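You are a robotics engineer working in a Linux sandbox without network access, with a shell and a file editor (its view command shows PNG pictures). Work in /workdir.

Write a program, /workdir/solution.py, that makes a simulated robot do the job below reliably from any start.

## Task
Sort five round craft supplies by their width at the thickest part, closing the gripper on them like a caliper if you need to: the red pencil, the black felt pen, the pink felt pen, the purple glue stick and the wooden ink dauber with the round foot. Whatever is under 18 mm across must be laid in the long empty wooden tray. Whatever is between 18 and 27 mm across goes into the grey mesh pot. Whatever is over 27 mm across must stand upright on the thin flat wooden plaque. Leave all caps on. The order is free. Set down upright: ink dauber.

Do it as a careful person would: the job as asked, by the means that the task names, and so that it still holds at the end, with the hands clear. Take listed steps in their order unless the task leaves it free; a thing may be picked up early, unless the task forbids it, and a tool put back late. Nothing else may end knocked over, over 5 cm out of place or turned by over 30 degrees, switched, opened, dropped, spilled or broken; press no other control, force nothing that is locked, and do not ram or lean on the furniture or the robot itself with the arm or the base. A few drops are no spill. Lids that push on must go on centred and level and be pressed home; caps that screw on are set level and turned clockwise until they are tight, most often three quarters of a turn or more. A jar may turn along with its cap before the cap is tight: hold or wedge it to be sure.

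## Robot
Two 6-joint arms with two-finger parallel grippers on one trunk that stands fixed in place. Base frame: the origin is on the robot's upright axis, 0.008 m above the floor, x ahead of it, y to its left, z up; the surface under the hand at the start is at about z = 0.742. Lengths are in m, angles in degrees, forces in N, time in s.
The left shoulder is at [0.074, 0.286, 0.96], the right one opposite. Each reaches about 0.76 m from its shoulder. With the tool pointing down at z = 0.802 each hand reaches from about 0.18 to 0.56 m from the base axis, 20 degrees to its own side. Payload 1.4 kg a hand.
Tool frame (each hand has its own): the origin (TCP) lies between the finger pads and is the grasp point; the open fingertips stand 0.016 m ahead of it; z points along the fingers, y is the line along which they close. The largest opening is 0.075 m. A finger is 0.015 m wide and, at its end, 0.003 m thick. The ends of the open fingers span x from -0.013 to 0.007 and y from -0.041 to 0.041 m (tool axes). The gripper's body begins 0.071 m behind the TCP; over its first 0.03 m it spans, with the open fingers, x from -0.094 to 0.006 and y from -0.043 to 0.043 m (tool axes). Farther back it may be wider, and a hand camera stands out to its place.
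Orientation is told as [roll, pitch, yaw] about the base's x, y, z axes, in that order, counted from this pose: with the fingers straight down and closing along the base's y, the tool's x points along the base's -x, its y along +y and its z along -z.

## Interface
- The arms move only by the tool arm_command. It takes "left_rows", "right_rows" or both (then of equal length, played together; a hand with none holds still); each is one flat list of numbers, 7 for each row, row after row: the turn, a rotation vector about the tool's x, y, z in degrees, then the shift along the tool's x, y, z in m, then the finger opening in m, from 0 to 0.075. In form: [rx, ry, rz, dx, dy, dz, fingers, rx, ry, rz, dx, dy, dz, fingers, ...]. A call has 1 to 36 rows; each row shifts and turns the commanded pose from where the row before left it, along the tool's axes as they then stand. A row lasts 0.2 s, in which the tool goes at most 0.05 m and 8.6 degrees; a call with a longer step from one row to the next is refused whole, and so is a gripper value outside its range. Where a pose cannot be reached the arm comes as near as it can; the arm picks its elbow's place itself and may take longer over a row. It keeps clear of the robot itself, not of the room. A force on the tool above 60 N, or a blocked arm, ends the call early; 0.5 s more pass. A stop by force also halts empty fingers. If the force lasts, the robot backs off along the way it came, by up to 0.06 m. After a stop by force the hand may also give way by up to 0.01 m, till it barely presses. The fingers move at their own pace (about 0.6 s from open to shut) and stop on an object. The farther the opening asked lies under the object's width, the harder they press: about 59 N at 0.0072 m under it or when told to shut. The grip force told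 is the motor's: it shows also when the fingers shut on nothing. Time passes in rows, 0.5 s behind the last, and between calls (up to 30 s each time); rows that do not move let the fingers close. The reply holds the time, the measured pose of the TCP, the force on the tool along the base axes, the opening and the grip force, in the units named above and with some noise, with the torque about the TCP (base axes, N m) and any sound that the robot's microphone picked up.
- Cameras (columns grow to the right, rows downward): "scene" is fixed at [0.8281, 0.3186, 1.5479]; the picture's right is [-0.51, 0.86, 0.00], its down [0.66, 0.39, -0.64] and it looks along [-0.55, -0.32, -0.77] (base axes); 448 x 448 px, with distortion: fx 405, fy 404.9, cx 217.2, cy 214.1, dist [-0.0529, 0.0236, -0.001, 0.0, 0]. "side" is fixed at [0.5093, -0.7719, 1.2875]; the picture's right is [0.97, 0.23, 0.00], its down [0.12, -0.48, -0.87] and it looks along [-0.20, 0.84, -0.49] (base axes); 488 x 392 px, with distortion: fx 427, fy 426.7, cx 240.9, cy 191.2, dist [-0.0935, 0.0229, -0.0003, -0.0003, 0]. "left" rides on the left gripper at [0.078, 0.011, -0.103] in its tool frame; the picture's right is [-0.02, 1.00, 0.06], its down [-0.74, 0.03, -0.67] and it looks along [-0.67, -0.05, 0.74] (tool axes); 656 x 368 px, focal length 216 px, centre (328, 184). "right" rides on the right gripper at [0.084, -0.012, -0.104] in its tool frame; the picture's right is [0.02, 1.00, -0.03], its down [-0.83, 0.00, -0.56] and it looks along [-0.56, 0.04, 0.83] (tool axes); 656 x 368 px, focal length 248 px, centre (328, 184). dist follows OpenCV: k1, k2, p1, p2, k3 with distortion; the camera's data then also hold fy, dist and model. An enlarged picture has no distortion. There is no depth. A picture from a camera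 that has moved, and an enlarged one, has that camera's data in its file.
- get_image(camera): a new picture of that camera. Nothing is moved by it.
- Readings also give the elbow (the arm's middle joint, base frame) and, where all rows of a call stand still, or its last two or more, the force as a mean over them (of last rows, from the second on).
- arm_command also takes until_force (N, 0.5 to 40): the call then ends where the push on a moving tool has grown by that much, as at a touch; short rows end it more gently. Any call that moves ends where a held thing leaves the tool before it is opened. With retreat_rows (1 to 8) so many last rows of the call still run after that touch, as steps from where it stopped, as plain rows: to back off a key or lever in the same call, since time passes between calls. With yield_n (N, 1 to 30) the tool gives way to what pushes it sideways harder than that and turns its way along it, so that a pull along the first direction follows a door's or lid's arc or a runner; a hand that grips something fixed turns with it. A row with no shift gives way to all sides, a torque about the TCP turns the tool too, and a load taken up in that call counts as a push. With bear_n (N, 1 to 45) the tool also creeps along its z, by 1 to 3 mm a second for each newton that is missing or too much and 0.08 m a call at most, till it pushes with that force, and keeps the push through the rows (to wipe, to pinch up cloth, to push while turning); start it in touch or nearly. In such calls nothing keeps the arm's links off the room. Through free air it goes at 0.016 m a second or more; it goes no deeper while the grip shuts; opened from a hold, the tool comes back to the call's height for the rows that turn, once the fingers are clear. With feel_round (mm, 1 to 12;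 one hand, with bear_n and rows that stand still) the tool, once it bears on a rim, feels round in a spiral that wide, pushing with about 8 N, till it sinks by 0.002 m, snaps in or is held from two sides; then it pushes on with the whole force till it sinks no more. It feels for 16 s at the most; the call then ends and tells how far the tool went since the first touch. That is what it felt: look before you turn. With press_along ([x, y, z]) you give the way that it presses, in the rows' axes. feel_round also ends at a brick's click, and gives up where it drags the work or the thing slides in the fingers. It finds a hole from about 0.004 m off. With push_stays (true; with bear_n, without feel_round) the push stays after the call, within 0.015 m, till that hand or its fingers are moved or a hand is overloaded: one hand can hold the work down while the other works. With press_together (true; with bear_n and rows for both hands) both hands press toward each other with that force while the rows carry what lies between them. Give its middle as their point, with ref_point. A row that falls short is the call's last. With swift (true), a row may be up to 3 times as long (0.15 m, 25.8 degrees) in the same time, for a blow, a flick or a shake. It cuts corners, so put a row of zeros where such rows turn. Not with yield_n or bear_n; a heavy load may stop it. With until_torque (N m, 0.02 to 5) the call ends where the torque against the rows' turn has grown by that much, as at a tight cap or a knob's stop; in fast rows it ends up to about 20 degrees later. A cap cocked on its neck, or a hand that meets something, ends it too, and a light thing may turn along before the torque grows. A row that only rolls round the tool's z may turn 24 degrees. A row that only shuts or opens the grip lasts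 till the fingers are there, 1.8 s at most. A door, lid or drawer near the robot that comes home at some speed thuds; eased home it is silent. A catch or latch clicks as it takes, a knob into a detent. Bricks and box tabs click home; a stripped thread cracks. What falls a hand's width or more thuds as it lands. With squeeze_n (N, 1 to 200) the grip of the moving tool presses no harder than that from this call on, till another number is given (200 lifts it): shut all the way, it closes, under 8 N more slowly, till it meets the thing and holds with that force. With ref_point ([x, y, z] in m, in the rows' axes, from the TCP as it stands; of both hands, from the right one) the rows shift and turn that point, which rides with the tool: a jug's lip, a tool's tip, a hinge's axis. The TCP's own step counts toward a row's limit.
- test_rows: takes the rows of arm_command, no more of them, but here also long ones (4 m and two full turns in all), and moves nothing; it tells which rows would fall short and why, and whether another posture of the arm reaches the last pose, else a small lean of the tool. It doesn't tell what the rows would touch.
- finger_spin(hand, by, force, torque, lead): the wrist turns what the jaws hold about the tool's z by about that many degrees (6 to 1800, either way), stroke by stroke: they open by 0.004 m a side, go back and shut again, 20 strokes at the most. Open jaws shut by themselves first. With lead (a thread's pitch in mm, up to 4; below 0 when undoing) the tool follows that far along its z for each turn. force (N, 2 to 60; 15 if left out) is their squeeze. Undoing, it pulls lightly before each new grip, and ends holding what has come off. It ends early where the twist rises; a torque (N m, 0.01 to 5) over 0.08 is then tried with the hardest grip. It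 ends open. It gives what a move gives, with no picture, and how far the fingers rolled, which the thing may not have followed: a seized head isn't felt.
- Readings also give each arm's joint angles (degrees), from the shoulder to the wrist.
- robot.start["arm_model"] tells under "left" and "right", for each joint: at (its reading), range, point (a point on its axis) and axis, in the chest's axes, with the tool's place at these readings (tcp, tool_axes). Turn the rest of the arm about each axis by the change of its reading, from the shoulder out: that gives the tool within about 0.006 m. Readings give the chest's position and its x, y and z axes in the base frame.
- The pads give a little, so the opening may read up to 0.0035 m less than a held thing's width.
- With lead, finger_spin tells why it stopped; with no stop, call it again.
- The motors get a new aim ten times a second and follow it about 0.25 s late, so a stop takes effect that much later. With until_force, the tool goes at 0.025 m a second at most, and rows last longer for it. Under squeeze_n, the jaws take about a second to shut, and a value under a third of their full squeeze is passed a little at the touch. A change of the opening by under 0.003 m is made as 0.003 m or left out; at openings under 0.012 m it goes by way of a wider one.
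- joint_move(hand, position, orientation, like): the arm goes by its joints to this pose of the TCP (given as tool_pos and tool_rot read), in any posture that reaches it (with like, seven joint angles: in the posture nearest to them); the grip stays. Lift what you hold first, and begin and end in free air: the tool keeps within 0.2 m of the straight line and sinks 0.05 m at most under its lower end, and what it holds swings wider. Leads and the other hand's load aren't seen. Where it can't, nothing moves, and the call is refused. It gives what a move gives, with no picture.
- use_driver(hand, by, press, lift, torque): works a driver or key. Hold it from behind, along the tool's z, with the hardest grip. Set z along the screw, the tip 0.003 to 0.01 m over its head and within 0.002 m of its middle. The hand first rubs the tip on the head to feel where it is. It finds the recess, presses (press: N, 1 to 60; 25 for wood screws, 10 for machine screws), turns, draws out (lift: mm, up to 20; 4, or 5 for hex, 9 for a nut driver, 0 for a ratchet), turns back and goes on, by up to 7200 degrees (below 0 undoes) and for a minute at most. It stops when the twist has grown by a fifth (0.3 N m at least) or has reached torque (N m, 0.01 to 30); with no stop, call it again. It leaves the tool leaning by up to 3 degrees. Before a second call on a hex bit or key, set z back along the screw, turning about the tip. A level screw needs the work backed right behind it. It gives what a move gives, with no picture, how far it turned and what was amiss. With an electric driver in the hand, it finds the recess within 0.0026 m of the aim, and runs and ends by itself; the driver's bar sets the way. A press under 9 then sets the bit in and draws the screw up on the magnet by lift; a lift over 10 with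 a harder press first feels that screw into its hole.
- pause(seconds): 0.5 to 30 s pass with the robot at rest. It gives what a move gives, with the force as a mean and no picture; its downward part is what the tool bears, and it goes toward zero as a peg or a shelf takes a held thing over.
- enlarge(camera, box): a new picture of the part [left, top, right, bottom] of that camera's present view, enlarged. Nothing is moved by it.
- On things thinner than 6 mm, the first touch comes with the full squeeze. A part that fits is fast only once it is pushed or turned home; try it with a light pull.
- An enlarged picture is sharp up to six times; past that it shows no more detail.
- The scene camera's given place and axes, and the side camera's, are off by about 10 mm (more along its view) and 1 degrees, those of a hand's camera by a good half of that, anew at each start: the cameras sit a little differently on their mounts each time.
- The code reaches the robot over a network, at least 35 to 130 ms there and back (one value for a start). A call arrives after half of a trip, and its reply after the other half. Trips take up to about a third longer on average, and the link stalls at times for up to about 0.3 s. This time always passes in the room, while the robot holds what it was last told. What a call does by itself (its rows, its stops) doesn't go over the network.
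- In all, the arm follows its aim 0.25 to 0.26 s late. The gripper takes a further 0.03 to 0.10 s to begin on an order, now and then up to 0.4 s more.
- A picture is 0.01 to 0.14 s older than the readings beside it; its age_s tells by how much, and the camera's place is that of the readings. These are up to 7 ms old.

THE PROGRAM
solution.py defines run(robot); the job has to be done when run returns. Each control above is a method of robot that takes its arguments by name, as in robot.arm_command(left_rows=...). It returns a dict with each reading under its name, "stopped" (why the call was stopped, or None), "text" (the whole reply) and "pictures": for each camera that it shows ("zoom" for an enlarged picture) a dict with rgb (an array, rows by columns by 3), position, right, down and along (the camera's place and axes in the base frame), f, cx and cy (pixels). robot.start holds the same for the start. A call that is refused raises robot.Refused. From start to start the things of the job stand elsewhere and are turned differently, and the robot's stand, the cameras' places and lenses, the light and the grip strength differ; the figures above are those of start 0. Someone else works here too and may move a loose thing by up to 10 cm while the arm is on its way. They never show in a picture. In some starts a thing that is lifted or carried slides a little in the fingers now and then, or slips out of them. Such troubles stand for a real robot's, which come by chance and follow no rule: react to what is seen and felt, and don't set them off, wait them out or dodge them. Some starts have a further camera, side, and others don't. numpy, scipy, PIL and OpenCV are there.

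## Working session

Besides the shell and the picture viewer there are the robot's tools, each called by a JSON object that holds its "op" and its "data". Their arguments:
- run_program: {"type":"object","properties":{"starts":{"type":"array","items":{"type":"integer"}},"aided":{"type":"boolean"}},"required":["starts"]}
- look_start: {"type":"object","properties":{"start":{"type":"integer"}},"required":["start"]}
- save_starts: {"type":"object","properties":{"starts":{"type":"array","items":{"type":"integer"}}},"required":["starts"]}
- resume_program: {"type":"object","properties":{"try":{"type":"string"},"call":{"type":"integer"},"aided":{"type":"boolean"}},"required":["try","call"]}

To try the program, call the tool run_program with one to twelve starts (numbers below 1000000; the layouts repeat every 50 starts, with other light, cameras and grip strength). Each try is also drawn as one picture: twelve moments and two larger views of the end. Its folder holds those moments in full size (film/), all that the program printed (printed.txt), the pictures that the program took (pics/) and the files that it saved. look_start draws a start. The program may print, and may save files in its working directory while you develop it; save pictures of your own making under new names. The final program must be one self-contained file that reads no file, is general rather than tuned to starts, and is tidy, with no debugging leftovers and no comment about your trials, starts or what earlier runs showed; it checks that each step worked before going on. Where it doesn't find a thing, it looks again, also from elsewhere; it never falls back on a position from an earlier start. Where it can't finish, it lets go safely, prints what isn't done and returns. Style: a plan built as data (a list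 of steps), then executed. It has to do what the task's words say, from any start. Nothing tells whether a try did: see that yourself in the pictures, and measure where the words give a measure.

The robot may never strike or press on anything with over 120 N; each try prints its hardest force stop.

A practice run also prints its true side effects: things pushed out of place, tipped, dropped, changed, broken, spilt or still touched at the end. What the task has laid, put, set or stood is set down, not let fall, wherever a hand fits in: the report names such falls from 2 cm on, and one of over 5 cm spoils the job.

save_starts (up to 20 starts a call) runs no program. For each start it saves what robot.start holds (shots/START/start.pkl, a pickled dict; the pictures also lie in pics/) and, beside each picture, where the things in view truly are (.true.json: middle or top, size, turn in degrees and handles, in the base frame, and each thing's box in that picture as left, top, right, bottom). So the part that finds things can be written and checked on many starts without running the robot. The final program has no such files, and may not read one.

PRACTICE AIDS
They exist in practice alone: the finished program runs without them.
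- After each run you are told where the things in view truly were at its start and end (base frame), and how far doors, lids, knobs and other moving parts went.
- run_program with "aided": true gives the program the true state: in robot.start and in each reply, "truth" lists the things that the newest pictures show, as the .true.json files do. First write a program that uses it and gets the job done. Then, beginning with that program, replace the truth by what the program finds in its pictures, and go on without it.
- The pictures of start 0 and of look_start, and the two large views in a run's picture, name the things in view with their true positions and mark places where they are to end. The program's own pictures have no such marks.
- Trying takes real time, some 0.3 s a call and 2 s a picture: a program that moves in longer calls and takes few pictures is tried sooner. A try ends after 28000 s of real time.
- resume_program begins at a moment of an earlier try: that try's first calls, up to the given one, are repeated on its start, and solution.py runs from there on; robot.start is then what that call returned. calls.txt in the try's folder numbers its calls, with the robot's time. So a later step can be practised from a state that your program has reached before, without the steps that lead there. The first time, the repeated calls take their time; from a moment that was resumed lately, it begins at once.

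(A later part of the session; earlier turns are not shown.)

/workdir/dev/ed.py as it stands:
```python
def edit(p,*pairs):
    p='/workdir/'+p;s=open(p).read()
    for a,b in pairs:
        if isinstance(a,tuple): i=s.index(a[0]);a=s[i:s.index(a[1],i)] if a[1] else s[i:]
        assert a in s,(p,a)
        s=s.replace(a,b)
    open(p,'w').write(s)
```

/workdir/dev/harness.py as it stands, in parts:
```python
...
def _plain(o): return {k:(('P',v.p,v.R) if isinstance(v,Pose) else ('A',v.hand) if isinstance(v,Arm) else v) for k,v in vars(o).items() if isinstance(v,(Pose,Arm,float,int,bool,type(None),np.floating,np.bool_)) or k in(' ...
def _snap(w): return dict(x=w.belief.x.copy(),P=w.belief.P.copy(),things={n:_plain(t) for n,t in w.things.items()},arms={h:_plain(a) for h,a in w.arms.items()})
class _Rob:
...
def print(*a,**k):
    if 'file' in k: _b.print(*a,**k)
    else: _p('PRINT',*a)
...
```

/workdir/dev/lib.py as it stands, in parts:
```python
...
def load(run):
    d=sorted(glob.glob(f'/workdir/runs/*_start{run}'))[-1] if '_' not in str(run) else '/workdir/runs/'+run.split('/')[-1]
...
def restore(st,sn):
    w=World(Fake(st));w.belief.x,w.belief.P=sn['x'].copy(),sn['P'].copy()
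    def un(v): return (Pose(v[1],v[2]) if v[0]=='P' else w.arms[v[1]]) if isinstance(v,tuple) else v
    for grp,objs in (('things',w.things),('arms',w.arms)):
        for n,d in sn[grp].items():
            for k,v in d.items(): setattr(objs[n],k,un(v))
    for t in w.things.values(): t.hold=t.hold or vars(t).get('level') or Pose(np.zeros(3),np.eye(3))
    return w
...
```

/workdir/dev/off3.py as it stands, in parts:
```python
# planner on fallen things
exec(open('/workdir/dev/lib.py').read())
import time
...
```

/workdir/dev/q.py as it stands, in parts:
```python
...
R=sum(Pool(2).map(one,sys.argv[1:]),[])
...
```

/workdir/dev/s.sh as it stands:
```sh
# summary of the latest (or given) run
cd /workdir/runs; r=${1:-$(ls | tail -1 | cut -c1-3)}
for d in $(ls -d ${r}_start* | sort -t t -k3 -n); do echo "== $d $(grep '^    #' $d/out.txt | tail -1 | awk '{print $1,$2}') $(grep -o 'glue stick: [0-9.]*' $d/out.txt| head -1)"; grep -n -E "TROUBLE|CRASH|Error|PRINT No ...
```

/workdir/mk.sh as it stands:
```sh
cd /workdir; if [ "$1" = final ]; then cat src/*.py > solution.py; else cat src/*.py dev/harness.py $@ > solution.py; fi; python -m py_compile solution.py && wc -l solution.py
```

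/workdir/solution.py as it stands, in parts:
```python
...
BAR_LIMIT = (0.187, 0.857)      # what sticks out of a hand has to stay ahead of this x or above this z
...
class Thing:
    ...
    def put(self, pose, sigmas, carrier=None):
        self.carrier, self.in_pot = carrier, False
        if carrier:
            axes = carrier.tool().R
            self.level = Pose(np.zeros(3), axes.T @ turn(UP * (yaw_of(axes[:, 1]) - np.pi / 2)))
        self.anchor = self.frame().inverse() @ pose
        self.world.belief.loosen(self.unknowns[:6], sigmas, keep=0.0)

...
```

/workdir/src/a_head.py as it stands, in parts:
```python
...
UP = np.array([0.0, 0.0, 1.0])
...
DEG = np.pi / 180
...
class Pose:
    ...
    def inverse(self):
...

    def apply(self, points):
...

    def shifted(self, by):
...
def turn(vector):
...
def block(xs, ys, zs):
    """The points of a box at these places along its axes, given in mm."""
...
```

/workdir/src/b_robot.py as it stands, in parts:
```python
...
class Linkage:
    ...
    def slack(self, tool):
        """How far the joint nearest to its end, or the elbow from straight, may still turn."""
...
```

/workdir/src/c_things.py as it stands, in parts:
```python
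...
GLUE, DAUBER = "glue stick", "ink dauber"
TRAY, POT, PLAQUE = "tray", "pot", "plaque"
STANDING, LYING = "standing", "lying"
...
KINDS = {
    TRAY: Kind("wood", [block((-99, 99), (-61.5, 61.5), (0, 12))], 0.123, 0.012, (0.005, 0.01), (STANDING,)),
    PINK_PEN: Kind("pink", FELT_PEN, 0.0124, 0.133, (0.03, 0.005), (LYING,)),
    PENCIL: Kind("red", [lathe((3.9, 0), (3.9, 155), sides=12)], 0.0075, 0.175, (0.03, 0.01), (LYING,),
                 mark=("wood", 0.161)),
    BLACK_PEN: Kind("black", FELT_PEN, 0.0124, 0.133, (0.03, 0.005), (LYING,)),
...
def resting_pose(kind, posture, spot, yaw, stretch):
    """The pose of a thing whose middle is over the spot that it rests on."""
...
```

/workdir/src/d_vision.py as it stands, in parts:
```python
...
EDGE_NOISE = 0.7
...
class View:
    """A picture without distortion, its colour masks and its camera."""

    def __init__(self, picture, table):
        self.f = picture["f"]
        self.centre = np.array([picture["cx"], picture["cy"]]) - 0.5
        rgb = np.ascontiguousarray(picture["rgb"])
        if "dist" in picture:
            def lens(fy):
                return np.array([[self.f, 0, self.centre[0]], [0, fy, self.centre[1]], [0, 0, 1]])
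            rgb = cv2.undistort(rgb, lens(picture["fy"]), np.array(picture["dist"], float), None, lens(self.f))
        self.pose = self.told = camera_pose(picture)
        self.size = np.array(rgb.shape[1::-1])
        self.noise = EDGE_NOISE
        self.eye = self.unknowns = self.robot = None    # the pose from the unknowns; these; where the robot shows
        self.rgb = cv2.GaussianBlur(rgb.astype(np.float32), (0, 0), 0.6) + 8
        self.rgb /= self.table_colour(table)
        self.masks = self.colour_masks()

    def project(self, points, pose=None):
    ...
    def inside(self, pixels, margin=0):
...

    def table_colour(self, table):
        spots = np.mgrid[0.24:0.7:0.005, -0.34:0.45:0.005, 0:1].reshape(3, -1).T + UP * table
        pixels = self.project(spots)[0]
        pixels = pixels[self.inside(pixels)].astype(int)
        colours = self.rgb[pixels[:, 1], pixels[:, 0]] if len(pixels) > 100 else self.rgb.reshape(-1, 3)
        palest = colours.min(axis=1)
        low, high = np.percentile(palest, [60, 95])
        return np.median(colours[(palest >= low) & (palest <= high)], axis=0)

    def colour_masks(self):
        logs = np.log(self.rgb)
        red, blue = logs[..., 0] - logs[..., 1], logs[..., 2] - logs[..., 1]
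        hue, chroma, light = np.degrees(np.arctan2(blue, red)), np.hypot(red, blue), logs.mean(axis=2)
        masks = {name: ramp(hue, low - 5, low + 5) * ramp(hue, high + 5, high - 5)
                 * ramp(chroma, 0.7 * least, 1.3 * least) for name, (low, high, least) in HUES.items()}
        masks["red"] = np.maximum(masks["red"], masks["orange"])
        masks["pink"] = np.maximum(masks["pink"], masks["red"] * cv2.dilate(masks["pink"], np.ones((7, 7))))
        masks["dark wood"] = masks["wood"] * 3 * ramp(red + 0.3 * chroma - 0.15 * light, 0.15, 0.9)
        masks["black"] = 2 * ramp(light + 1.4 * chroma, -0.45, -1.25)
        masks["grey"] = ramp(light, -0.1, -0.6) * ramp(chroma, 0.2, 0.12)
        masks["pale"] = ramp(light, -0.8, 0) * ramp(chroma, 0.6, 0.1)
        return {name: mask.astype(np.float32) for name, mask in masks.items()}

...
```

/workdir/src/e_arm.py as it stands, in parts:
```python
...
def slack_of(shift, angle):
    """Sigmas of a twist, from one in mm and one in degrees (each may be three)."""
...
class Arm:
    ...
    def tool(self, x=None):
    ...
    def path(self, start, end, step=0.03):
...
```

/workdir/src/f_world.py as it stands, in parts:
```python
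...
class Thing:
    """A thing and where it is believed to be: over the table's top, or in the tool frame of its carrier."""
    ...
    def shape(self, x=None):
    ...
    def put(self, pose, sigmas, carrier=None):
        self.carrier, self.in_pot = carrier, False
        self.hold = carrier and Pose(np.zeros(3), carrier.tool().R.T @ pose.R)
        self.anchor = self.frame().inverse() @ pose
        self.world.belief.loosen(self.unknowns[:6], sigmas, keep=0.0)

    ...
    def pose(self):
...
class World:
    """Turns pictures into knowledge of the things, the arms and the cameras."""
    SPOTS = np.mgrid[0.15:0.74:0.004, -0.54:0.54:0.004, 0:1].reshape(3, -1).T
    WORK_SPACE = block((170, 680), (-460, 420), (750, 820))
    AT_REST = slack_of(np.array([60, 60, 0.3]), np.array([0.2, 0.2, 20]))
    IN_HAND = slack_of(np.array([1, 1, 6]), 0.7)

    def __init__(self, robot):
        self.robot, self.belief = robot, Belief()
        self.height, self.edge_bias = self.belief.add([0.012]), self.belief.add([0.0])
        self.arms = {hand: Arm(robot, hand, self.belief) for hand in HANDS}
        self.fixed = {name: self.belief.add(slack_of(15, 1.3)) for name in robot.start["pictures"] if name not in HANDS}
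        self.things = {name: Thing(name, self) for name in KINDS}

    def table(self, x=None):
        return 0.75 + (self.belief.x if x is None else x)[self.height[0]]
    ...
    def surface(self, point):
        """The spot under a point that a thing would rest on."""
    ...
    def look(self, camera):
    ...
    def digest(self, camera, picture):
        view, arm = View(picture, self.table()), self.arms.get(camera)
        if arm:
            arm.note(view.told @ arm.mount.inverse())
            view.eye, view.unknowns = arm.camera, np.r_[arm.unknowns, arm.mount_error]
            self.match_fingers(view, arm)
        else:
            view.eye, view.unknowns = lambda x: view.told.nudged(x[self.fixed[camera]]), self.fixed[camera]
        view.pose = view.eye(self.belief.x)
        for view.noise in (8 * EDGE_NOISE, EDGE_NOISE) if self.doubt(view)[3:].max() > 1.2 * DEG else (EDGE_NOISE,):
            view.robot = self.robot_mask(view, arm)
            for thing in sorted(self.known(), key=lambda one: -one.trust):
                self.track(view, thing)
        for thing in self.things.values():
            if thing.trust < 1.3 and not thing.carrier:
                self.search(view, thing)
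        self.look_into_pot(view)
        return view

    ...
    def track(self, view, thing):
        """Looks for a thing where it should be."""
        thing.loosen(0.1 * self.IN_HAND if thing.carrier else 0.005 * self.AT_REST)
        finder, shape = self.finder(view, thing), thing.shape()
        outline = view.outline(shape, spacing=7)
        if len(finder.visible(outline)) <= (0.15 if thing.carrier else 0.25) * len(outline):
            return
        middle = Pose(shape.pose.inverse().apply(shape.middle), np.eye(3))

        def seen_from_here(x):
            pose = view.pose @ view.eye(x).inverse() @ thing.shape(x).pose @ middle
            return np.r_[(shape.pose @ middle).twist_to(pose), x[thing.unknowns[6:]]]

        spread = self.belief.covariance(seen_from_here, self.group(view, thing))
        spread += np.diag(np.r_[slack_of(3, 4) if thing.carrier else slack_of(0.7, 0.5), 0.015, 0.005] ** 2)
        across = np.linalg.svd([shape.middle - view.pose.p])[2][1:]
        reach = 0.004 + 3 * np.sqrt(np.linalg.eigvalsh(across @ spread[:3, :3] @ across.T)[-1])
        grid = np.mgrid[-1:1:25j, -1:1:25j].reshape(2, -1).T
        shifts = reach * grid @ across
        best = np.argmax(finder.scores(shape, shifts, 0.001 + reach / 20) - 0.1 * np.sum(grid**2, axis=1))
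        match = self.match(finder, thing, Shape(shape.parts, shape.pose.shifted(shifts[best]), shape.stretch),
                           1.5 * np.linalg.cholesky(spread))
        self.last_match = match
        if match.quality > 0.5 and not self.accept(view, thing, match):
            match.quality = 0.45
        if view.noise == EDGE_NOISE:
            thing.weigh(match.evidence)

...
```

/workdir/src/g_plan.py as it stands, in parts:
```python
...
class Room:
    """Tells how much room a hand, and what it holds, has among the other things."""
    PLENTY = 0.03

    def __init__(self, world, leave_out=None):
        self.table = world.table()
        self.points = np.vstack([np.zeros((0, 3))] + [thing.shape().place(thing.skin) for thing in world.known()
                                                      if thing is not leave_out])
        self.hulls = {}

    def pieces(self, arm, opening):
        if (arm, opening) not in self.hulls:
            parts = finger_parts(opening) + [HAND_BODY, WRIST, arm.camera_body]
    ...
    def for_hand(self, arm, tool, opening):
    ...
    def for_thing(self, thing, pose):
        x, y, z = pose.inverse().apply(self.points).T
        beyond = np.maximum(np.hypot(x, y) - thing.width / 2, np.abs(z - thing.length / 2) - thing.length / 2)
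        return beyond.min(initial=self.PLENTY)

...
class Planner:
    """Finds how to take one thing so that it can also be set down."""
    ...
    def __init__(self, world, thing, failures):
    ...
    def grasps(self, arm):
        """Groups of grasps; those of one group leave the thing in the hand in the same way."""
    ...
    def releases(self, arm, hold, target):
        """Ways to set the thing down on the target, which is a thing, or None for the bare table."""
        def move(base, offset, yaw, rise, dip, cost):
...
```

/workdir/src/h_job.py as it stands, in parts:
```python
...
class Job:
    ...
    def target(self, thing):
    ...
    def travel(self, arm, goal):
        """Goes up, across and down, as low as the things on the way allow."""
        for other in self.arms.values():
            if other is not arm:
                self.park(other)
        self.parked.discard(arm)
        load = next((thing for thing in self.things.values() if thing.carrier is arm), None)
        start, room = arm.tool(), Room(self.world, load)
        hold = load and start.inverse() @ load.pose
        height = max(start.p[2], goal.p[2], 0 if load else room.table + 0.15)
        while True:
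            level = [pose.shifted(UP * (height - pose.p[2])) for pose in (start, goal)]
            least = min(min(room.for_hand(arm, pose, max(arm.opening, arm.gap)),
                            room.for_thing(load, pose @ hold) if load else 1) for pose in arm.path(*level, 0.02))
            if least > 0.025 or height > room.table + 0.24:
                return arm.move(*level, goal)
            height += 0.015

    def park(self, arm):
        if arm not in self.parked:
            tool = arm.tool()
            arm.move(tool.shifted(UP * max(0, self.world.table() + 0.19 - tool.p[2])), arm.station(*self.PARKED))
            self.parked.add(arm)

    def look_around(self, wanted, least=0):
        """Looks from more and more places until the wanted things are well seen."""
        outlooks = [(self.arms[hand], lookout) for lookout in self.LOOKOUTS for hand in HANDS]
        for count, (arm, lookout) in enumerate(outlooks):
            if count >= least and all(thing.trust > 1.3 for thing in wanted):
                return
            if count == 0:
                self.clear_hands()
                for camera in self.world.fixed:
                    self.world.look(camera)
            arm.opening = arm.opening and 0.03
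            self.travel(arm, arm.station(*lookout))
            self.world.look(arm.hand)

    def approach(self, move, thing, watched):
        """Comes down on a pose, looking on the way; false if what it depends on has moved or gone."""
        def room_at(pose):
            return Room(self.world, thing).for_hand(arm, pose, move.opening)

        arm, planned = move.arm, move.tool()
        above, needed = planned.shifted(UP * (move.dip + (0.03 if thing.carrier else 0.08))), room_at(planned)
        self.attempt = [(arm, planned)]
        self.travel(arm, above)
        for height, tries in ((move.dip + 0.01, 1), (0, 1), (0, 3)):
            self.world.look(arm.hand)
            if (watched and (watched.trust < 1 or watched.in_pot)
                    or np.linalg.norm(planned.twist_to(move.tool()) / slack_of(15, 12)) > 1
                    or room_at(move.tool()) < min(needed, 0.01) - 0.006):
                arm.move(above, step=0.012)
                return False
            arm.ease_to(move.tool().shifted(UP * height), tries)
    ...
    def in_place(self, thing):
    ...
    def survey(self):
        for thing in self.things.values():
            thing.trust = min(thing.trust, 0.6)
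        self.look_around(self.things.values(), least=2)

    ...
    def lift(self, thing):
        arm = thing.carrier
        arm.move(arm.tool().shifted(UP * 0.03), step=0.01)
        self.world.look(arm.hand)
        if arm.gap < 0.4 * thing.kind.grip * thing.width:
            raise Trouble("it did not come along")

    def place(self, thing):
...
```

```bash
cd /workdir && cat > dev/t10.py <<'E'
exec(open('/workdir/dev/lib.py').read())
st,log=load(9);w=restore(st,log[4][2]);t=w.things[DAUBER]
t.put(resting_pose(t.kind,LYING,w.surface(np.array([.35,-.24,0])),61*DEG,t.stretch),np.zeros(6));P=Planner(w,t,[]);a=w.arms['right'];print(a.mount.p*1000)
for al in P.grasps(a):
    g=al[0];T=g.tool();hold=T.inverse()@t.pose
    if g.tool.args[0]: continue
    print('tilt',round(g.tool.args[1]/DEG),'slack',round(a.slack(T)/DEG),'room',round(P.room.for_hand(a,T,g.opening)*1000),end=' | ')
    for m in P.releases(a,lambda:hold,w.things[PLAQUE]):
        if m.tool.args[3]==0: R=m.tool();print(f"{m.tool.args[4]/DEG:.0f}: t{np.degrees(np.arctan2(-R.R[2,0],-R.R[2,2])):.0f} s{a.slack(R)/DEG:.0f} r{P.room.for_hand(a,R,m.opening)*1000:.0f}",end='; ')
    print()
E
python dev/t10.py
```

```text
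[ 85.9  -3.  -98.7]
tilt 0 slack 51 room -2 | 90: t90 s-inf r-62; 82: t82 s0 r-43; 98: t98 s-inf r-76; 76: t76 s13 r-28; 104: t104 s-inf r-85; 
tilt -10 slack 40 room -16 | 90: t80 s3 r-40; 82: t72 s21 r-19; 98: t88 s-inf r-56; 76: t66 s35 r-3; 104: t94 s-inf r-68; 
tilt 10 slack 55 room 3 | 90: t100 s-inf r-81; 82: t92 s-inf r-65; 98: t108 s-inf r-91; 76: t86 s-7 r-52; 104: t114 s-inf r-97; 
tilt -18 slack 31 room -19 | 90: t72 s20 r-21; 82: t64 s39 r1; 98: t80 s3 r-39; 76: t58 s46 r12; 104: t86 s-10 r-52; 
tilt 20 slack 47 room 13 | 90: t110 s-inf r-95; 82: t102 s-inf r-82; 98: t118 s-inf r-103; 76: t96 s-inf r-71; 104: t124 s-inf r-108; 
tilt -25 slack 23 room -19 | 90: t65 s36 r-3; 82: t57 s46 r11; 98: t73 s18 r-21; 76: t51 s52 r21; 104: t79 s5 r-36; 
tilt 30 slack 40 room 26 | 90: t120 s-inf r-107; 82: t112 s-inf r-95; 98: t128 s-inf r-112; 76: t106 s-inf r-87; 104: t134 s-inf r-114; 
tilt 40 slack 33 room 18 | 90: t130 s-inf r-115; 82: t122 s-inf r-107; 98: t138 s-inf r-116; 76: t116 s-inf r-100; 104: t144 s-inf r-116; 
tilt 48 slack 29 room -2 | 90: t138 s-inf r-117; 82: t130 s-inf r-113; 98: t146 s-inf r-121; 76: t124 s-inf r-108; 104: t152 s-inf r-133; 
```

```bash
cd /workdir && cat > /tmp/e.py <<'E'
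exec(open('/workdir/dev/ed.py').read())
edit('src/d_vision.py',
("    def __init__(self, picture, table):","    def __init__(self, picture, table, white=None):"),
("        self.rgb /= self.table_colour(table)\n","        self.white = self.table_colour(table, white)\n        self.rgb /= self.white\n"),
(("    def table_colour","    def colour_masks"),'''    def table_colour(self, table, before):
        """The colour of the bare table, which is about as it was before in this camera, or about grey."""
        spots = np.mgrid[0.24:0.7:0.005, -0.36:0.55:0.005, 0:1].reshape(3, -1).T + UP * table
        pixels = self.project(spots)[0]
        pixels = pixels[self.inside(pixels)].astype(int)
        white, leeway = (np.full(3, 180.0), 0.3) if before is None else (before, 0.15)
        for colours in (self.rgb[pixels[:, 1], pixels[:, 0]], self.rgb[::4, ::4].reshape(-1, 3)):
            colours = colours[(np.ptp(np.log(colours / white), axis=1) < leeway) & (colours[:, 1] > 0.5 * white[1])]
            if len(colours) > 100:
                low, high = np.percentile(colours[:, 1], [50, 95])
                return np.median(colours[(colours[:, 1] >= low) & (colours[:, 1] <= high)], axis=0)
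        return white

'''))
edit('src/f_world.py',
("        self.hold = carrier and Pose(np.zeros(3), carrier.tool().R.T @ pose.R)\n",
"""        if carrier:
            x, _, z = pose.R[:, 2] @ carrier.tool().R
            self.hold = Pose(np.zeros(3), turn([0, np.arctan2(x, z), 0]))
"""),
("    IN_HAND = slack_of(np.array([1, 1, 6]), 0.7)\n","    SWAY = slack_of(0.5, np.array([1, 0.1, 0.1]))\n    SLIDE = slack_of(np.array([2, 1, 6]), np.array([2, 0.7, 0.7]))\n"),
("0.1 * self.IN_HAND","self.SWAY"),("self.IN_HAND","self.SLIDE"),
("        self.things = {name: Thing(name, self) for name in KINDS}\n","        self.things = {name: Thing(name, self) for name in KINDS}\n        self.whites = {}\n"),
("View(picture, self.table()), self.arms.get(camera)\n","View(picture, self.table(), self.whites.get(camera)), self.arms.get(camera)\n        self.whites[camera] = view.white\n"),
("        if view.noise == EDGE_NOISE:","        if view.noise == EDGE_NOISE and not thing.carrier:"))
edit('src/g_plan.py',
("    PLENTY = 0.03\n","    PLENTY = 0.03\n    BAR_EDGE = block((105, 125, 145, 165), range(-450, 451, 6), (820, 838))\n"),
("pose.inverse().apply(self.points).T","pose.inverse().apply(np.vstack([self.points, self.BAR_EDGE])).T"))
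edit('src/h_job.py',
(("        while True:\n            level","    def park"),'''
        def room_at(pose):
            return min(room.for_hand(arm, pose, max(arm.opening, arm.gap)), room.for_thing(load, pose @ hold) if load else 1)

        while True:
            ends = [pose.shifted(UP * (height - pose.p[2])) for pose in (start, goal)]
            way = arm.path(*ends, 0.015)
            needed = np.min([[room_at(end) + 0.15 * np.linalg.norm(pose.p - end.p) - 0.004 for pose in way]
                             for end in ends], axis=0)
            if height > room.table + 0.24 or all(map(room_at, way) > np.clip(needed, 0.002, 0.022)):
                return arm.move(*ends, goal)
            height += 0.015

'''),
("""            needed = np.min([[room_at(end) + 0.15 * np.linalg.norm(pose.p - end.p) - 0.004 for pose in way]
                             for end in ends], axis=0)
            if height > room.table + 0.24 or all(map(room_at, way) > np.clip(needed, 0.002, 0.022)):
""","""            places = np.array([pose.p for pose in way])
            needed = np.min([room_at(end) + 0.25 * np.linalg.norm(places - end.p, axis=1) for end in ends], axis=0)
            if height > room.table + 0.24 or np.all(np.clip(needed - 0.005, 0.002, 0.022) < list(map(room_at, way))):
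"""),
("        arm.move(arm.tool().shifted(UP * 0.03), step=0.01)\n",
"""        under_bar = max(0.0, BAR_LIMIT[0] - thing.shape().place(thing.skin)[:, 0].min())
        arm.move(arm.tool().shifted(UP * 0.022), arm.tool().shifted([under_bar, 0, 0.03]), step=0.01)
"""),
("        thing.trust = min(thing.trust, 0.6)\n        arm.set_fingers","        thing.trust = min(thing.trust, 0.7)\n        arm.set_fingers"),
("""            self.world.look(arm.hand)
        if not self.in_place(thing):""","""            self.world.look(arm.hand)
        self.look_around([thing, self.target(thing)])
        if not self.in_place(thing):"""),
("all(thing.trust > 1.3 for thing in wanted)","all(thing.trust > 1.2 for thing in wanted)"))
edit('dev/harness.py',("P=w.belief.P.copy(),","P=w.belief.P.copy(),whites=dict(w.whites),"))
edit('dev/lib.py',("sn['P'].copy()\n","sn['P'].copy();w.whites=dict(sn.get('whites',{}))\n"))
E
python /tmp/e.py; export OMP_NUM_THREADS=1; python dev/q.py runs/011_start* 2>&1 | tail -14; sh mk.sh
```

```text
black felt pen       n 278 mean 97 <50:0 <70:1 | 9:26=62/63 | gate 10:63
black felt pen held  n  35 mean 94 <50:3 <70:3 | 10:17=45/44 12:42=45/49 12:43=45/36 | gate 10:17 12:42 12:43 12:44 9:40
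glue stick           n 143 mean 93 <50:0 <70:2 | 12:44=63/100 12:35=64/100 | gate
glue stick held      n  25 mean 90 <50:0 <70:0 | | gate
ink dauber           n 276 mean 95 <50:1 <70:1 | 12:55=42/33 | gate
ink dauber held      n  19 mean 100 <50:0 <70:0 | | gate
pink felt pen        n 281 mean 91 <50:1 <70:10 | 12:34=39/89 10:26=51/64 12:33=52/56 9:45=53/43 7:45=61/70 | gate 5:31
pink felt pen held   n  26 mean 100 <50:0 <70:0 | | gate
plaque               n 334 mean 94 <50:0 <70:3 | 5:18=57/56 5:17=62/54 5:37=63/42 | gate
pot                  n 338 mean 89 <50:4 <70:19 | 6:8=45/28 6:9=45/29 6:10=45/26 10:10=47/86 11:12=54/39 | gate 6:8 6:9 6:10 6:11
red pencil           n 308 mean 93 <50:16 <70:21 | 8:36=22/48 8:110=28/28 8:50=31/30 8:120=32/18 8:90=34/23 | gate
red pencil held      n  24 mean 99 <50:0 <70:0 | | gate
tray                 n 369 mean 94 <50:0 <70:1 | 10:31=50/74 | gate
1483 solution.py
```

{"op": "run_program", "data": {"starts": [12,13,14,15,16,17,18,19], "aided": true}}

```text
start 12: the program ran to its end; ended at 267 s after 131 calls; force stops 0; side effects: none; picture: runs/012_start12/film.png
truly, at the start (base frame, m): black felt pen middle [0.222, 0.305, 0.756], turned -85.0 degrees; pencil tray top [0.309, 0.148, 0.752], turned 89.0 degrees; pink felt pen middle [0.237, 0.015, 0.756], turned -85.0 degrees; red pencil middle [0.313, -0.195, 0.753], turned -40.0 degrees; ink dauber middle [0.429, -0.233, 0.782], turned -67.0 degrees; plaque 2 face top [0.51, -0.111, 0.753], turned -52.0 degrees; glue stick middle [0.412, -0.075, 0.787], turned -92.0 degrees; pen pot top [0.521, 0.02, 0.754], turned -109.0 degrees; crumpled pink paper ball middle [0.493, -0.269, 0.762], turned -91.0 degrees; bone folder middle [0.495, 0.189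, 0.752], turned -7.0 degrees; pencil tray middle [0.309, 0.148, 0.755], turned 89.0 degrees; glue stick cap middle [0.412, -0.075, 0.823], turned -92.0 degrees; rubber stamp middle [0.599, -0.189, 0.786], turned -91.0 degrees; wooden plaque middle [0.51, -0.111, 0.751], turned -52.0 degrees; black felt pen cap middle [0.172, 0.301, 0.756], turned -85.0 degrees; lilac blossom paper middle [0.563, 0.475, 0.751], its own corners [[0.592, 0.553, 0.75], [0.605, 0.404, 0.75], [0.605, 0.404, 0.75], [0.592, 0.553, 0.75]], 51% lying open
truly, at the end (base frame, m): black felt pen middle [0.308, 0.147, 0.759], turned 179.0 degrees; pencil tray top [0.308, 0.148, 0.752], turned 89.0 degrees; pink felt pen middle [0.341, 0.146, 0.759], turned 179.0 degrees; red pencil middle [0.276, 0.147, 0.756], turned 89.0 degrees; ink dauber middle [0.511, -0.112, 0.786], turned -55.0 degrees; plaque 2 face top [0.51, -0.111, 0.753], turned -52.0 degrees; glue stick middle [0.516, 0.025, 0.792], turned -58.0 degrees; pen pot top [0.521, 0.02, 0.754], turned -109.0 degrees; black felt pen cap middle [0.309, 0.197, 0.759], turned 179.0 degrees; pink felt pen cap middle [0.342, 0.196, 0.759], turned 179.0 degrees; lilac blossom paper middle [0.563, 0.475, 0.751], its own corners [[0.592, 0.553, 0.75], [0.605, 0.404, 0.75], [0.605, 0.404, 0.75], [0.592, 0.553, 0.75]], 51% lying open; crumpled pink paper ball middle [0.493, -0.269, 0.762], turned -91.0 degrees; pencil tray middle [0.308, 0.148, 0.755], turned 89.0 degrees; crumpled green paper ball middle [0.414, 0.776, 0.762], turned -85.0 degrees; bone folder middle [0.495, 0.189, 0.752], turned -7.0 degrees
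truly, parts that move: sharpener crank turns from 0 (shut) to 360 (open) degrees: 0 at the start, 0 to 0 on the way, 0 at the end; ink pad lid turns from 0 (shut) to 120 (open) degrees: -0 at the start, -0 to -0 on the way, -0 at the end

start 13: the program ran to its end; ended at 242 s after 126 calls; force stops 0; side effects: none; picture: runs/012_start13/film.png
truly, at the start (base frame, m): black felt pen middle [0.248, 0.272, 0.762], turned -90.0 degrees; pencil tray top [0.284, 0.169, 0.759], turned -11.0 degrees; pink felt pen middle [0.238, -0.018, 0.762], turned -90.0 degrees; red pencil middle [0.253, -0.146, 0.76], turned 117.0 degrees; ink dauber middle [0.389, -0.103, 0.788], turned 147.0 degrees; plaque 2 face top [0.499, -0.218, 0.76], turned -94.0 degrees; glue stick middle [0.383, -0.304, 0.793], turned -106.0 degrees; pen pot top [0.496, -0.008, 0.76], turned -100.0 degrees; glue stick cap middle [0.383, -0.304, 0.828], turned -106.0 degrees; crumpled pink paper ball middle [0.468, -0.339, 0.77], turned -137.0 degrees; wooden plaque middle [0.499, -0.218, 0.758], turned -94.0 degrees; pencil tray middle [0.284, 0.169, 0.762], turned -11.0 degrees; rubber stamp middle [0.58, -0.221, 0.793], turned -99.0 degrees; bone folder middle [0.548, 0.177, 0.759], turned 32.0 degrees; black felt pen cap middle [0.197, 0.272, 0.762], turned -90.0 degrees; lilac blossom paper middle [0.602, 0.412, 0.758], its own corners [[0.638, 0.487, 0.756], [0.638, 0.337, 0.756], [0.638, 0.337, 0.756], [0.638, 0.487, 0.756]], 51% lying open
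truly, at the end (base frame, m): black felt pen middle [0.285, 0.166, 0.765], turned -101.0 degrees; pencil tray top [0.283, 0.165, 0.759], turned -11.0 degrees; pink felt pen middle [0.29, 0.2, 0.765], turned -101.0 degrees; red pencil middle [0.276, 0.13, 0.763], turned 169.0 degrees; ink dauber middle [0.498, -0.218, 0.792], turned 126.0 degrees; plaque 2 face top [0.499, -0.218, 0.76], turned -94.0 degrees; glue stick middle [0.501, -0.002, 0.797], turned -52.0 degrees; pen pot top [0.498, -0.007, 0.76], turned -99.0 degrees; crumpled pink paper ball middle [0.468, -0.339, 0.77], turned -137.0 degrees; pink felt pen cap middle [0.241, 0.21, 0.765], turned -101.0 degrees; black felt pen cap middle [0.235, 0.176, 0.765], turned -101.0 degrees; crumpled green paper ball middle [0.478, 0.695, 0.768], turned -71.0 degrees; pencil tray middle [0.283, 0.165, 0.762], turned -11.0 degrees; wooden plaque middle [0.499, -0.218, 0.758], turned -94.0 degrees; lilac blossom paper middle [0.602, 0.412, 0.758], its own corners [[0.638, 0.487, 0.756], [0.638, 0.337, 0.756], [0.638, 0.337, 0.756], [0.638, 0.487, 0.756]], 51% lying open
truly, parts that move: ink pad lid turns from 0 (shut) to 120 (open) degrees: -0 at the start, -0 to -0 on the way, -0 at the end; sharpener crank turns from 0 (shut) to 360 (open) degrees: 0 at the start, 0 to 0 on the way, 0 at the end

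start 14: the program ran to its end; ended at 213 s after 123 calls; force stops 0; side effects: none; picture: runs/012_start14/film.png
truly, at the start (base frame, m): black felt pen middle [0.253, 0.236, 0.756], turned -89.0 degrees; pencil tray top [0.294, 0.089, 0.753], turned 27.0 degrees; pink felt pen middle [0.246, -0.054, 0.756], turned -89.0 degrees; red pencil middle [0.305, -0.214, 0.754], turned -104.0 degrees; ink dauber middle [0.397, -0.168, 0.783], turned 4.0 degrees; plaque 2 face top [0.486, -0.217, 0.754], turned -163.0 degrees; glue stick middle [0.373, -0.233, 0.791], turned -96.0 degrees; pen pot top [0.53, -0.078, 0.755], turned -74.0 degrees; glue stick cap middle [0.373, -0.233, 0.829], turned -96.0 degrees; wooden plaque middle [0.486, -0.217, 0.752], turned -163.0 degrees; crumpled pink paper ball middle [0.534, -0.381, 0.763], turned -60.0 degrees; black felt pen cap middle [0.202, 0.236, 0.756], turned -89.0 degrees; rubber stamp middle [0.619, -0.28, 0.787], turned -127.0 degrees; lilac blossom paper middle [0.606, 0.38, 0.752], its own corners [[0.641, 0.455, 0.75], [0.643, 0.305, 0.75], [0.642, 0.305, 0.751], [0.641, 0.455, 0.751]], 51% lying open; pencil tray middle [0.294, 0.089, 0.756], turned 27.0 degrees; pen pot middle [0.53, -0.078, 0.803], turned -74.0 degrees
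truly, at the end (base frame, m): black felt pen middle [0.309, 0.059, 0.759], turned -63.0 degrees; pencil tray top [0.294, 0.087, 0.753], turned 27.0 degrees; pink felt pen middle [0.28, 0.119, 0.759], turned -63.0 degrees; red pencil middle [0.294, 0.087, 0.757], turned -152.0 degrees; ink dauber middle [0.486, -0.216, 0.787], turned -6.0 degrees; plaque 2 face top [0.486, -0.217, 0.754], turned -163.0 degrees; glue stick middle [0.54, -0.072, 0.795], turned -82.0 degrees; pen pot top [0.53, -0.078, 0.755], turned -74.0 degrees; crumpled pink paper ball middle [0.534, -0.381, 0.763], turned -60.0 degrees; crumpled green paper ball middle [0.481, 0.691, 0.763], turned -89.0 degrees; wooden plaque middle [0.486, -0.217, 0.752], turned -163.0 degrees; lilac blossom paper middle [0.606, 0.38, 0.752], its own corners [[0.641, 0.455, 0.75], [0.643, 0.305, 0.75], [0.642, 0.305, 0.751], [0.641, 0.455, 0.751]], 51% lying open; pink felt pen cap middle [0.235, 0.096, 0.759], turned -63.0 degrees; pencil tray middle [0.294, 0.087, 0.756], turned 27.0 degrees
truly, parts that move: ink pad lid turns from 0 (shut) to 120 (open) degrees: -0 at the start, -0 to -0 on the way, -0 at the end

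start 15: the program ran to its end; ended at 231 s after 127 calls; force stops 0; side effects: none; picture: runs/012_start15/film.png
truly, at the start (base frame, m): black felt pen middle [0.294, 0.22, 0.747], turned -96.0 degrees; pencil tray top [0.383, 0.059, 0.744], turned -102.0 degrees; pink felt pen middle [0.253, -0.067, 0.747], turned -96.0 degrees; red pencil middle [0.288, -0.227, 0.744], turned -109.0 degrees; ink dauber middle [0.374, -0.25, 0.773], turned 95.0 degrees; plaque 2 face top [0.466, -0.301, 0.745], turned 28.0 degrees; glue stick middle [0.408, -0.189, 0.78], turned -86.0 degrees; pen pot top [0.504, -0.181, 0.745], turned -180.0 degrees; glue stick cap middle [0.408, -0.189, 0.817], turned -86.0 degrees; black felt pen cap middle [0.244, 0.225, 0.747], turned -96.0 degrees; wooden plaque middle [0.466, -0.301, 0.743], turned 28.0 degrees; pen pot middle [0.504, -0.181, 0.791], turned -180.0 degrees; pink felt pen cap middle [0.203, -0.062, 0.747], turned -96.0 degrees; pencil tray middle [0.383, 0.059, 0.747], turned -102.0 degrees; crumpled pink paper ball middle [0.514, -0.412, 0.754], turned -49.0 degrees; ink pad lid middle [0.611, -0.18, 0.756], turned to -0.0 degrees (shut 0.0, open 120.0)
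truly, at the end (base frame, m): black felt pen middle [0.415, 0.052, 0.75], turned -12.0 degrees; pencil tray top [0.383, 0.059, 0.744], turned -102.0 degrees; pink felt pen middle [0.383, 0.062, 0.75], turned -11.0 degrees; red pencil middle [0.349, 0.064, 0.747], turned -102.0 degrees; ink dauber middle [0.466, -0.302, 0.777], turned 105.0 degrees; plaque 2 face top [0.466, -0.301, 0.745], turned 28.0 degrees; glue stick middle [0.502, -0.181, 0.784], turned -129.0 degrees; pen pot top [0.504, -0.181, 0.745], turned -180.0 degrees; crumpled pink paper ball middle [0.514, -0.412, 0.754], turned -49.0 degrees; wooden plaque middle [0.466, -0.301, 0.743], turned 28.0 degrees; glue stick cap middle [0.502, -0.181, 0.821], turned -129.0 degrees; sharpener crank middle [0.644, -0.485, 0.795], turned to 0.0 degrees (shut 0.0, open 360.0); crumpled green paper ball middle [0.574, 0.645, 0.754], turned -96.0 degrees; pen pot middle [0.504, -0.181, 0.791], turned -180.0 degrees; shavings tray middle [0.638, -0.435, 0.766], turned -96.0 degrees
truly, parts that move: ink pad lid turns from 0 (shut) to 120 (open) degrees: -0 at the start, -0 to -0 on the way, -0 at the end; sharpener crank turns from 0 (shut) to 360 (open) degrees: 0 at the start, 0 to 0 on the way, 0 at the end

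start 16: the program ran to its end; ended at 249 s after 131 calls; force stops 0; side effects: none; picture: runs/012_start16/film.png
truly, at the start (base frame, m): black felt pen middle [0.272, 0.285, 0.752], turned -88.0 degrees; pencil tray top [0.373, 0.095, 0.748], turned -13.0 degrees; pink felt pen middle [0.271, -0.005, 0.752], turned -88.0 degrees; red pencil middle [0.323, -0.159, 0.749], turned -20.0 degrees; ink dauber middle [0.421, -0.111, 0.778], turned -138.0 degrees; plaque 2 face top [0.536, -0.21, 0.749], turned 111.0 degrees; glue stick middle [0.457, -0.218, 0.785], turned -72.0 degrees; pen pot top [0.527, -0.037, 0.75], turned 10.0 degrees; glue stick cap middle [0.457, -0.218, 0.822], turned -72.0 degrees; crumpled pink paper ball middle [0.542, -0.328, 0.759], turned -40.0 degrees; wooden plaque middle [0.536, -0.21, 0.747], turned 111.0 degrees; black felt pen cap middle [0.221, 0.283, 0.752], turned -88.0 degrees; bone folder middle [0.55, 0.158, 0.748], turned -21.0 degrees; pencil tray middle [0.373, 0.095, 0.751], turned -13.0 degrees; rubber stamp middle [0.621, -0.256, 0.782], turned -117.0 degrees; lilac blossom paper middle [0.622, 0.436, 0.747], its own corners [[0.655, 0.512, 0.746], [0.66, 0.362, 0.746], [0.66, 0.362, 0.746], [0.655, 0.512, 0.746]], 51% lying open
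truly, at the end (base frame, m): black felt pen middle [0.384, 0.128, 0.755], turned -104.0 degrees; pencil tray top [0.373, 0.095, 0.748], turned -13.0 degrees; pink felt pen middle [0.375, 0.093, 0.755], turned -103.0 degrees; red pencil middle [0.364, 0.061, 0.752], turned -13.0 degrees; ink dauber middle [0.535, -0.21, 0.782], turned -155.0 degrees; plaque 2 face top [0.536, -0.21, 0.749], turned 111.0 degrees; glue stick middle [0.521, -0.04, 0.789], turned -57.0 degrees; pen pot top [0.526, -0.038, 0.75], turned 8.0 degrees; crumpled pink paper ball middle [0.542, -0.328, 0.759], turned -40.0 degrees; black felt pen cap middle [0.335, 0.14, 0.755], turned -104.0 degrees; crumpled green paper ball middle [0.49, 0.744, 0.759], turned -88.0 degrees; lilac blossom paper middle [0.622, 0.436, 0.747], its own corners [[0.655, 0.512, 0.746], [0.66, 0.362, 0.746], [0.66, 0.362, 0.746], [0.655, 0.512, 0.746]], 51% lying open; pink felt pen cap middle [0.326, 0.105, 0.755], turned -103.0 degrees
truly, parts that move: sharpener crank turns from 0 (shut) to 360 (open) degrees: 0 at the start, 0 to 0 on the way, 0 at the end; ink pad lid turns from 0 (shut) to 120 (open) degrees: -0 at the start, -0 to -0 on the way, -0 at the end

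start 17: the program ran to its end; ended at 244 s after 127 calls; force stops 0; side effects: none; picture: runs/012_start17/film.png
truly, at the start (base frame, m): black felt pen middle [0.257, 0.297, 0.753], turned -86.0 degrees; pencil tray top [0.365, 0.158, 0.75], turned 104.0 degrees; pink felt pen middle [0.269, 0.007, 0.753], turned -86.0 degrees; red pencil middle [0.301, -0.087, 0.751], turned -135.0 degrees; ink dauber middle [0.424, -0.068, 0.779], turned 151.0 degrees; plaque 2 face top [0.526, -0.134, 0.751], turned 68.0 degrees; glue stick middle [0.446, -0.25, 0.786], turned -104.0 degrees; pen pot top [0.555, -0.004, 0.751], turned -66.0 degrees; glue stick cap middle [0.446, -0.25, 0.823], turned -104.0 degrees; crumpled pink paper ball middle [0.503, -0.298, 0.76], turned -35.0 degrees; pencil tray middle [0.365, 0.158, 0.753], turned 104.0 degrees; black felt pen cap middle [0.206, 0.293, 0.753], turned -86.0 degrees; wooden plaque middle [0.526, -0.134, 0.749], turned 68.0 degrees; rubber stamp middle [0.62, -0.219, 0.784], turned -44.0 degrees; bone folder middle [0.569, 0.14, 0.75], turned -38.0 degrees; lilac blossom paper middle [0.599, 0.464, 0.749], its own corners [[0.629, 0.542, 0.747], [0.641, 0.392, 0.747], [0.641, 0.392, 0.747], [0.629, 0.542, 0.747]], 51% lying open
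truly, at the end (base frame, m): black felt pen middle [0.397, 0.164, 0.756], turned -167.0 degrees; pencil tray top [0.365, 0.158, 0.75], turned 104.0 degrees; pink felt pen middle [0.364, 0.155, 0.756], turned -167.0 degrees; red pencil middle [0.331, 0.151, 0.754], turned 103.0 degrees; ink dauber middle [0.527, -0.134, 0.783], turned 138.0 degrees; plaque 2 face top [0.526, -0.134, 0.751], turned 68.0 degrees; glue stick middle [0.562, 0.003, 0.79], turned -81.0 degrees; pen pot top [0.555, -0.004, 0.751], turned -66.0 degrees; pink felt pen cap middle [0.353, 0.205, 0.756], turned -167.0 degrees; black felt pen cap middle [0.386, 0.213, 0.756], turned -167.0 degrees; crumpled pink paper ball middle [0.503, -0.298, 0.76], turned -35.0 degrees; pencil tray middle [0.365, 0.158, 0.753], turned 104.0 degrees; crumpled green paper ball middle [0.453, 0.766, 0.761], turned -86.0 degrees; lilac blossom paper middle [0.599, 0.464, 0.749], its own corners [[0.629, 0.542, 0.747], [0.641, 0.392, 0.747], [0.641, 0.392, 0.747], [0.629, 0.542, 0.747]], 51% lying open; red paper vase middle [0.624, 0.582, 0.768], turned -94.0 degrees
truly, parts that move: sharpener crank turns from 0 (shut) to 360 (open) degrees: 0 at the start, 0 to 0 on the way, 0 at the end; ink pad lid turns from 0 (shut) to 120 (open) degrees: -0 at the start, -0 to -0 on the way, -0 at the end

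start 18: the program ran to its end; ended at 238 s after 130 calls; force stops 0; side effects: none; picture: runs/012_start18/film.png
truly, at the start (base frame, m): black felt pen middle [0.258, 0.226, 0.761], turned -94.0 degrees; pencil tray top [0.395, 0.175, 0.758], turned -100.0 degrees; pink felt pen middle [0.228, -0.062, 0.761], turned -94.0 degrees; red pencil middle [0.284, -0.253, 0.758], turned -117.0 degrees; ink dauber middle [0.393, -0.141, 0.787], turned -8.0 degrees; plaque 2 face top [0.419, -0.25, 0.759], turned 85.0 degrees; glue stick middle [0.476, -0.264, 0.795], turned -93.0 degrees; pen pot top [0.418, -0.064, 0.759], turned 140.0 degrees; glue stick cap middle [0.476, -0.264, 0.833], turned -93.0 degrees; wooden plaque middle [0.419, -0.25, 0.757], turned 85.0 degrees; crumpled pink paper ball middle [0.426, -0.388, 0.769], turned -140.0 degrees; rubber stamp middle [0.504, -0.339, 0.792], turned -52.0 degrees; pencil tray middle [0.395, 0.175, 0.761], turned -100.0 degrees; black felt pen cap middle [0.208, 0.23, 0.761], turned -94.0 degrees; pen pot middle [0.418, -0.064, 0.805], turned 140.0 degrees; lilac blossom paper middle [0.621, 0.342, 0.756], its own corners [[0.663, 0.414, 0.755], [0.652, 0.264, 0.755], [0.652, 0.264, 0.755], [0.662, 0.414, 0.755]], 51% lying open
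truly, at the end (base frame, m): black felt pen middle [0.429, 0.172, 0.764], turned -9.0 degrees; pencil tray top [0.394, 0.175, 0.758], turned -100.0 degrees; pink felt pen middle [0.36, 0.179, 0.764], turned 170.0 degrees; red pencil middle [0.394, 0.17, 0.761], turned -100.0 degrees; ink dauber middle [0.417, -0.251, 0.791], turned -66.0 degrees; plaque 2 face top [0.419, -0.25, 0.759], turned 85.0 degrees; glue stick middle [0.419, -0.065, 0.799], turned -64.0 degrees; pen pot top [0.418, -0.064, 0.759], turned 140.0 degrees; crumpled pink paper ball middle [0.426, -0.388, 0.769], turned -140.0 degrees; pink felt pen cap middle [0.368, 0.229, 0.764], turned 170.0 degrees; rubber stamp middle [0.504, -0.339, 0.792], turned -52.0 degrees; wooden plaque middle [0.419, -0.25, 0.757], turned 85.0 degrees; crumpled green paper ball middle [0.54, 0.602, 0.769], turned -144.0 degrees; pencil tray middle [0.394, 0.175, 0.761], turned -100.0 degrees; shavings tray middle [0.621, -0.413, 0.78], turned -93.0 degrees; black felt pen cap middle [0.421, 0.122, 0.764], turned -9.0 degrees
truly, parts that move: ink pad lid turns from 0 (shut) to 120 (open) degrees: -0 at the start, -0 to -0 on the way, -0 at the end; sharpener crank turns from 0 (shut) to 360 (open) degrees: 0 at the start, 0 to 0 on the way, 0 at the end

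start 19: the program ran to its end; ended at 212 s after 120 calls; force stops 0; side effects: none; picture: runs/012_start19/film.png
truly, at the start (base frame, m): black felt pen middle [0.229, 0.333, 0.756], turned -83.0 degrees; pencil tray top [0.338, 0.189, 0.753], turned 3.0 degrees; pink felt pen middle [0.252, 0.044, 0.756], turned -83.0 degrees; red pencil middle [0.352, -0.027, 0.754], turned 64.0 degrees; ink dauber middle [0.433, -0.041, 0.783], turned 107.0 degrees; plaque 2 face top [0.545, -0.091, 0.754], turned -92.0 degrees; glue stick middle [0.47, -0.102, 0.791], turned -73.0 degrees; pen pot top [0.51, 0.046, 0.754], turned 121.0 degrees; pencil tray middle [0.338, 0.189, 0.756], turned 3.0 degrees; bone folder middle [0.567, 0.269, 0.753], turned -16.0 degrees; glue stick cap middle [0.47, -0.102, 0.829], turned -73.0 degrees; crumpled pink paper ball middle [0.578, -0.196, 0.763], turned -56.0 degrees; black felt pen cap middle [0.178, 0.327, 0.756], turned -83.0 degrees; wooden plaque middle [0.545, -0.091, 0.752], turned -92.0 degrees; pen pot middle [0.51, 0.046, 0.799], turned 121.0 degrees; lilac blossom paper middle [0.564, 0.513, 0.752], its own corners [[0.591, 0.592, 0.75], [0.609, 0.443, 0.75], [0.609, 0.442, 0.751], [0.591, 0.591, 0.751]], 51% lying open
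truly, at the end (base frame, m): black felt pen middle [0.338, 0.191, 0.759], turned -87.0 degrees; pencil tray top [0.338, 0.191, 0.753], turned 3.0 degrees; pink felt pen middle [0.339, 0.156, 0.759], turned -86.0 degrees; red pencil middle [0.333, 0.224, 0.757], turned -177.0 degrees; ink dauber middle [0.546, -0.091, 0.787], turned 76.0 degrees; plaque 2 face top [0.545, -0.091, 0.754], turned -92.0 degrees; glue stick middle [0.513, 0.046, 0.795], turned -98.0 degrees; pen pot top [0.51, 0.046, 0.754], turned 121.0 degrees; black felt pen cap middle [0.287, 0.189, 0.759], turned -87.0 degrees; pencil tray middle [0.338, 0.191, 0.756], turned 3.0 degrees; lilac blossom paper middle [0.564, 0.513, 0.752], its own corners [[0.591, 0.592, 0.75], [0.609, 0.443, 0.75], [0.609, 0.442, 0.751], [0.591, 0.591, 0.751]], 51% lying open; pink felt pen cap middle [0.289, 0.153, 0.759], turned -86.0 degrees; crumpled green paper ball middle [0.407, 0.809, 0.764], turned -83.0 degrees; red paper vase middle [0.564, 0.679, 0.773], turned -118.0 degrees; bone folder middle [0.567, 0.269, 0.753], turned -16.0 degrees
truly, parts that move: sharpener crank turns from 0 (shut) to 360 (open) degrees: 0 at the start, 0 to 0 on the way, 0 at the end; ink pad lid turns from 0 (shut) to 120 (open) degrees: -0 at the start, -0 to -0 on the way, -0 at the end
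```

```bash
cd /workdir && sh dev/s.sh
```

```text
== 012_start12 #131 267s glue stick: 23.0
== 012_start13 #126 242s glue stick: 23.2
== 012_start14 #123 213s glue stick: 25.0
== 012_start15 #127 231s glue stick: 24.1
== 012_start16 #131 249s glue stick: 24.5
== 012_start17 #127 244s glue stick: 24.1
== 012_start18 #130 238s glue stick: 24.5
== 012_start19 #120 212s glue stick: 25.1
```

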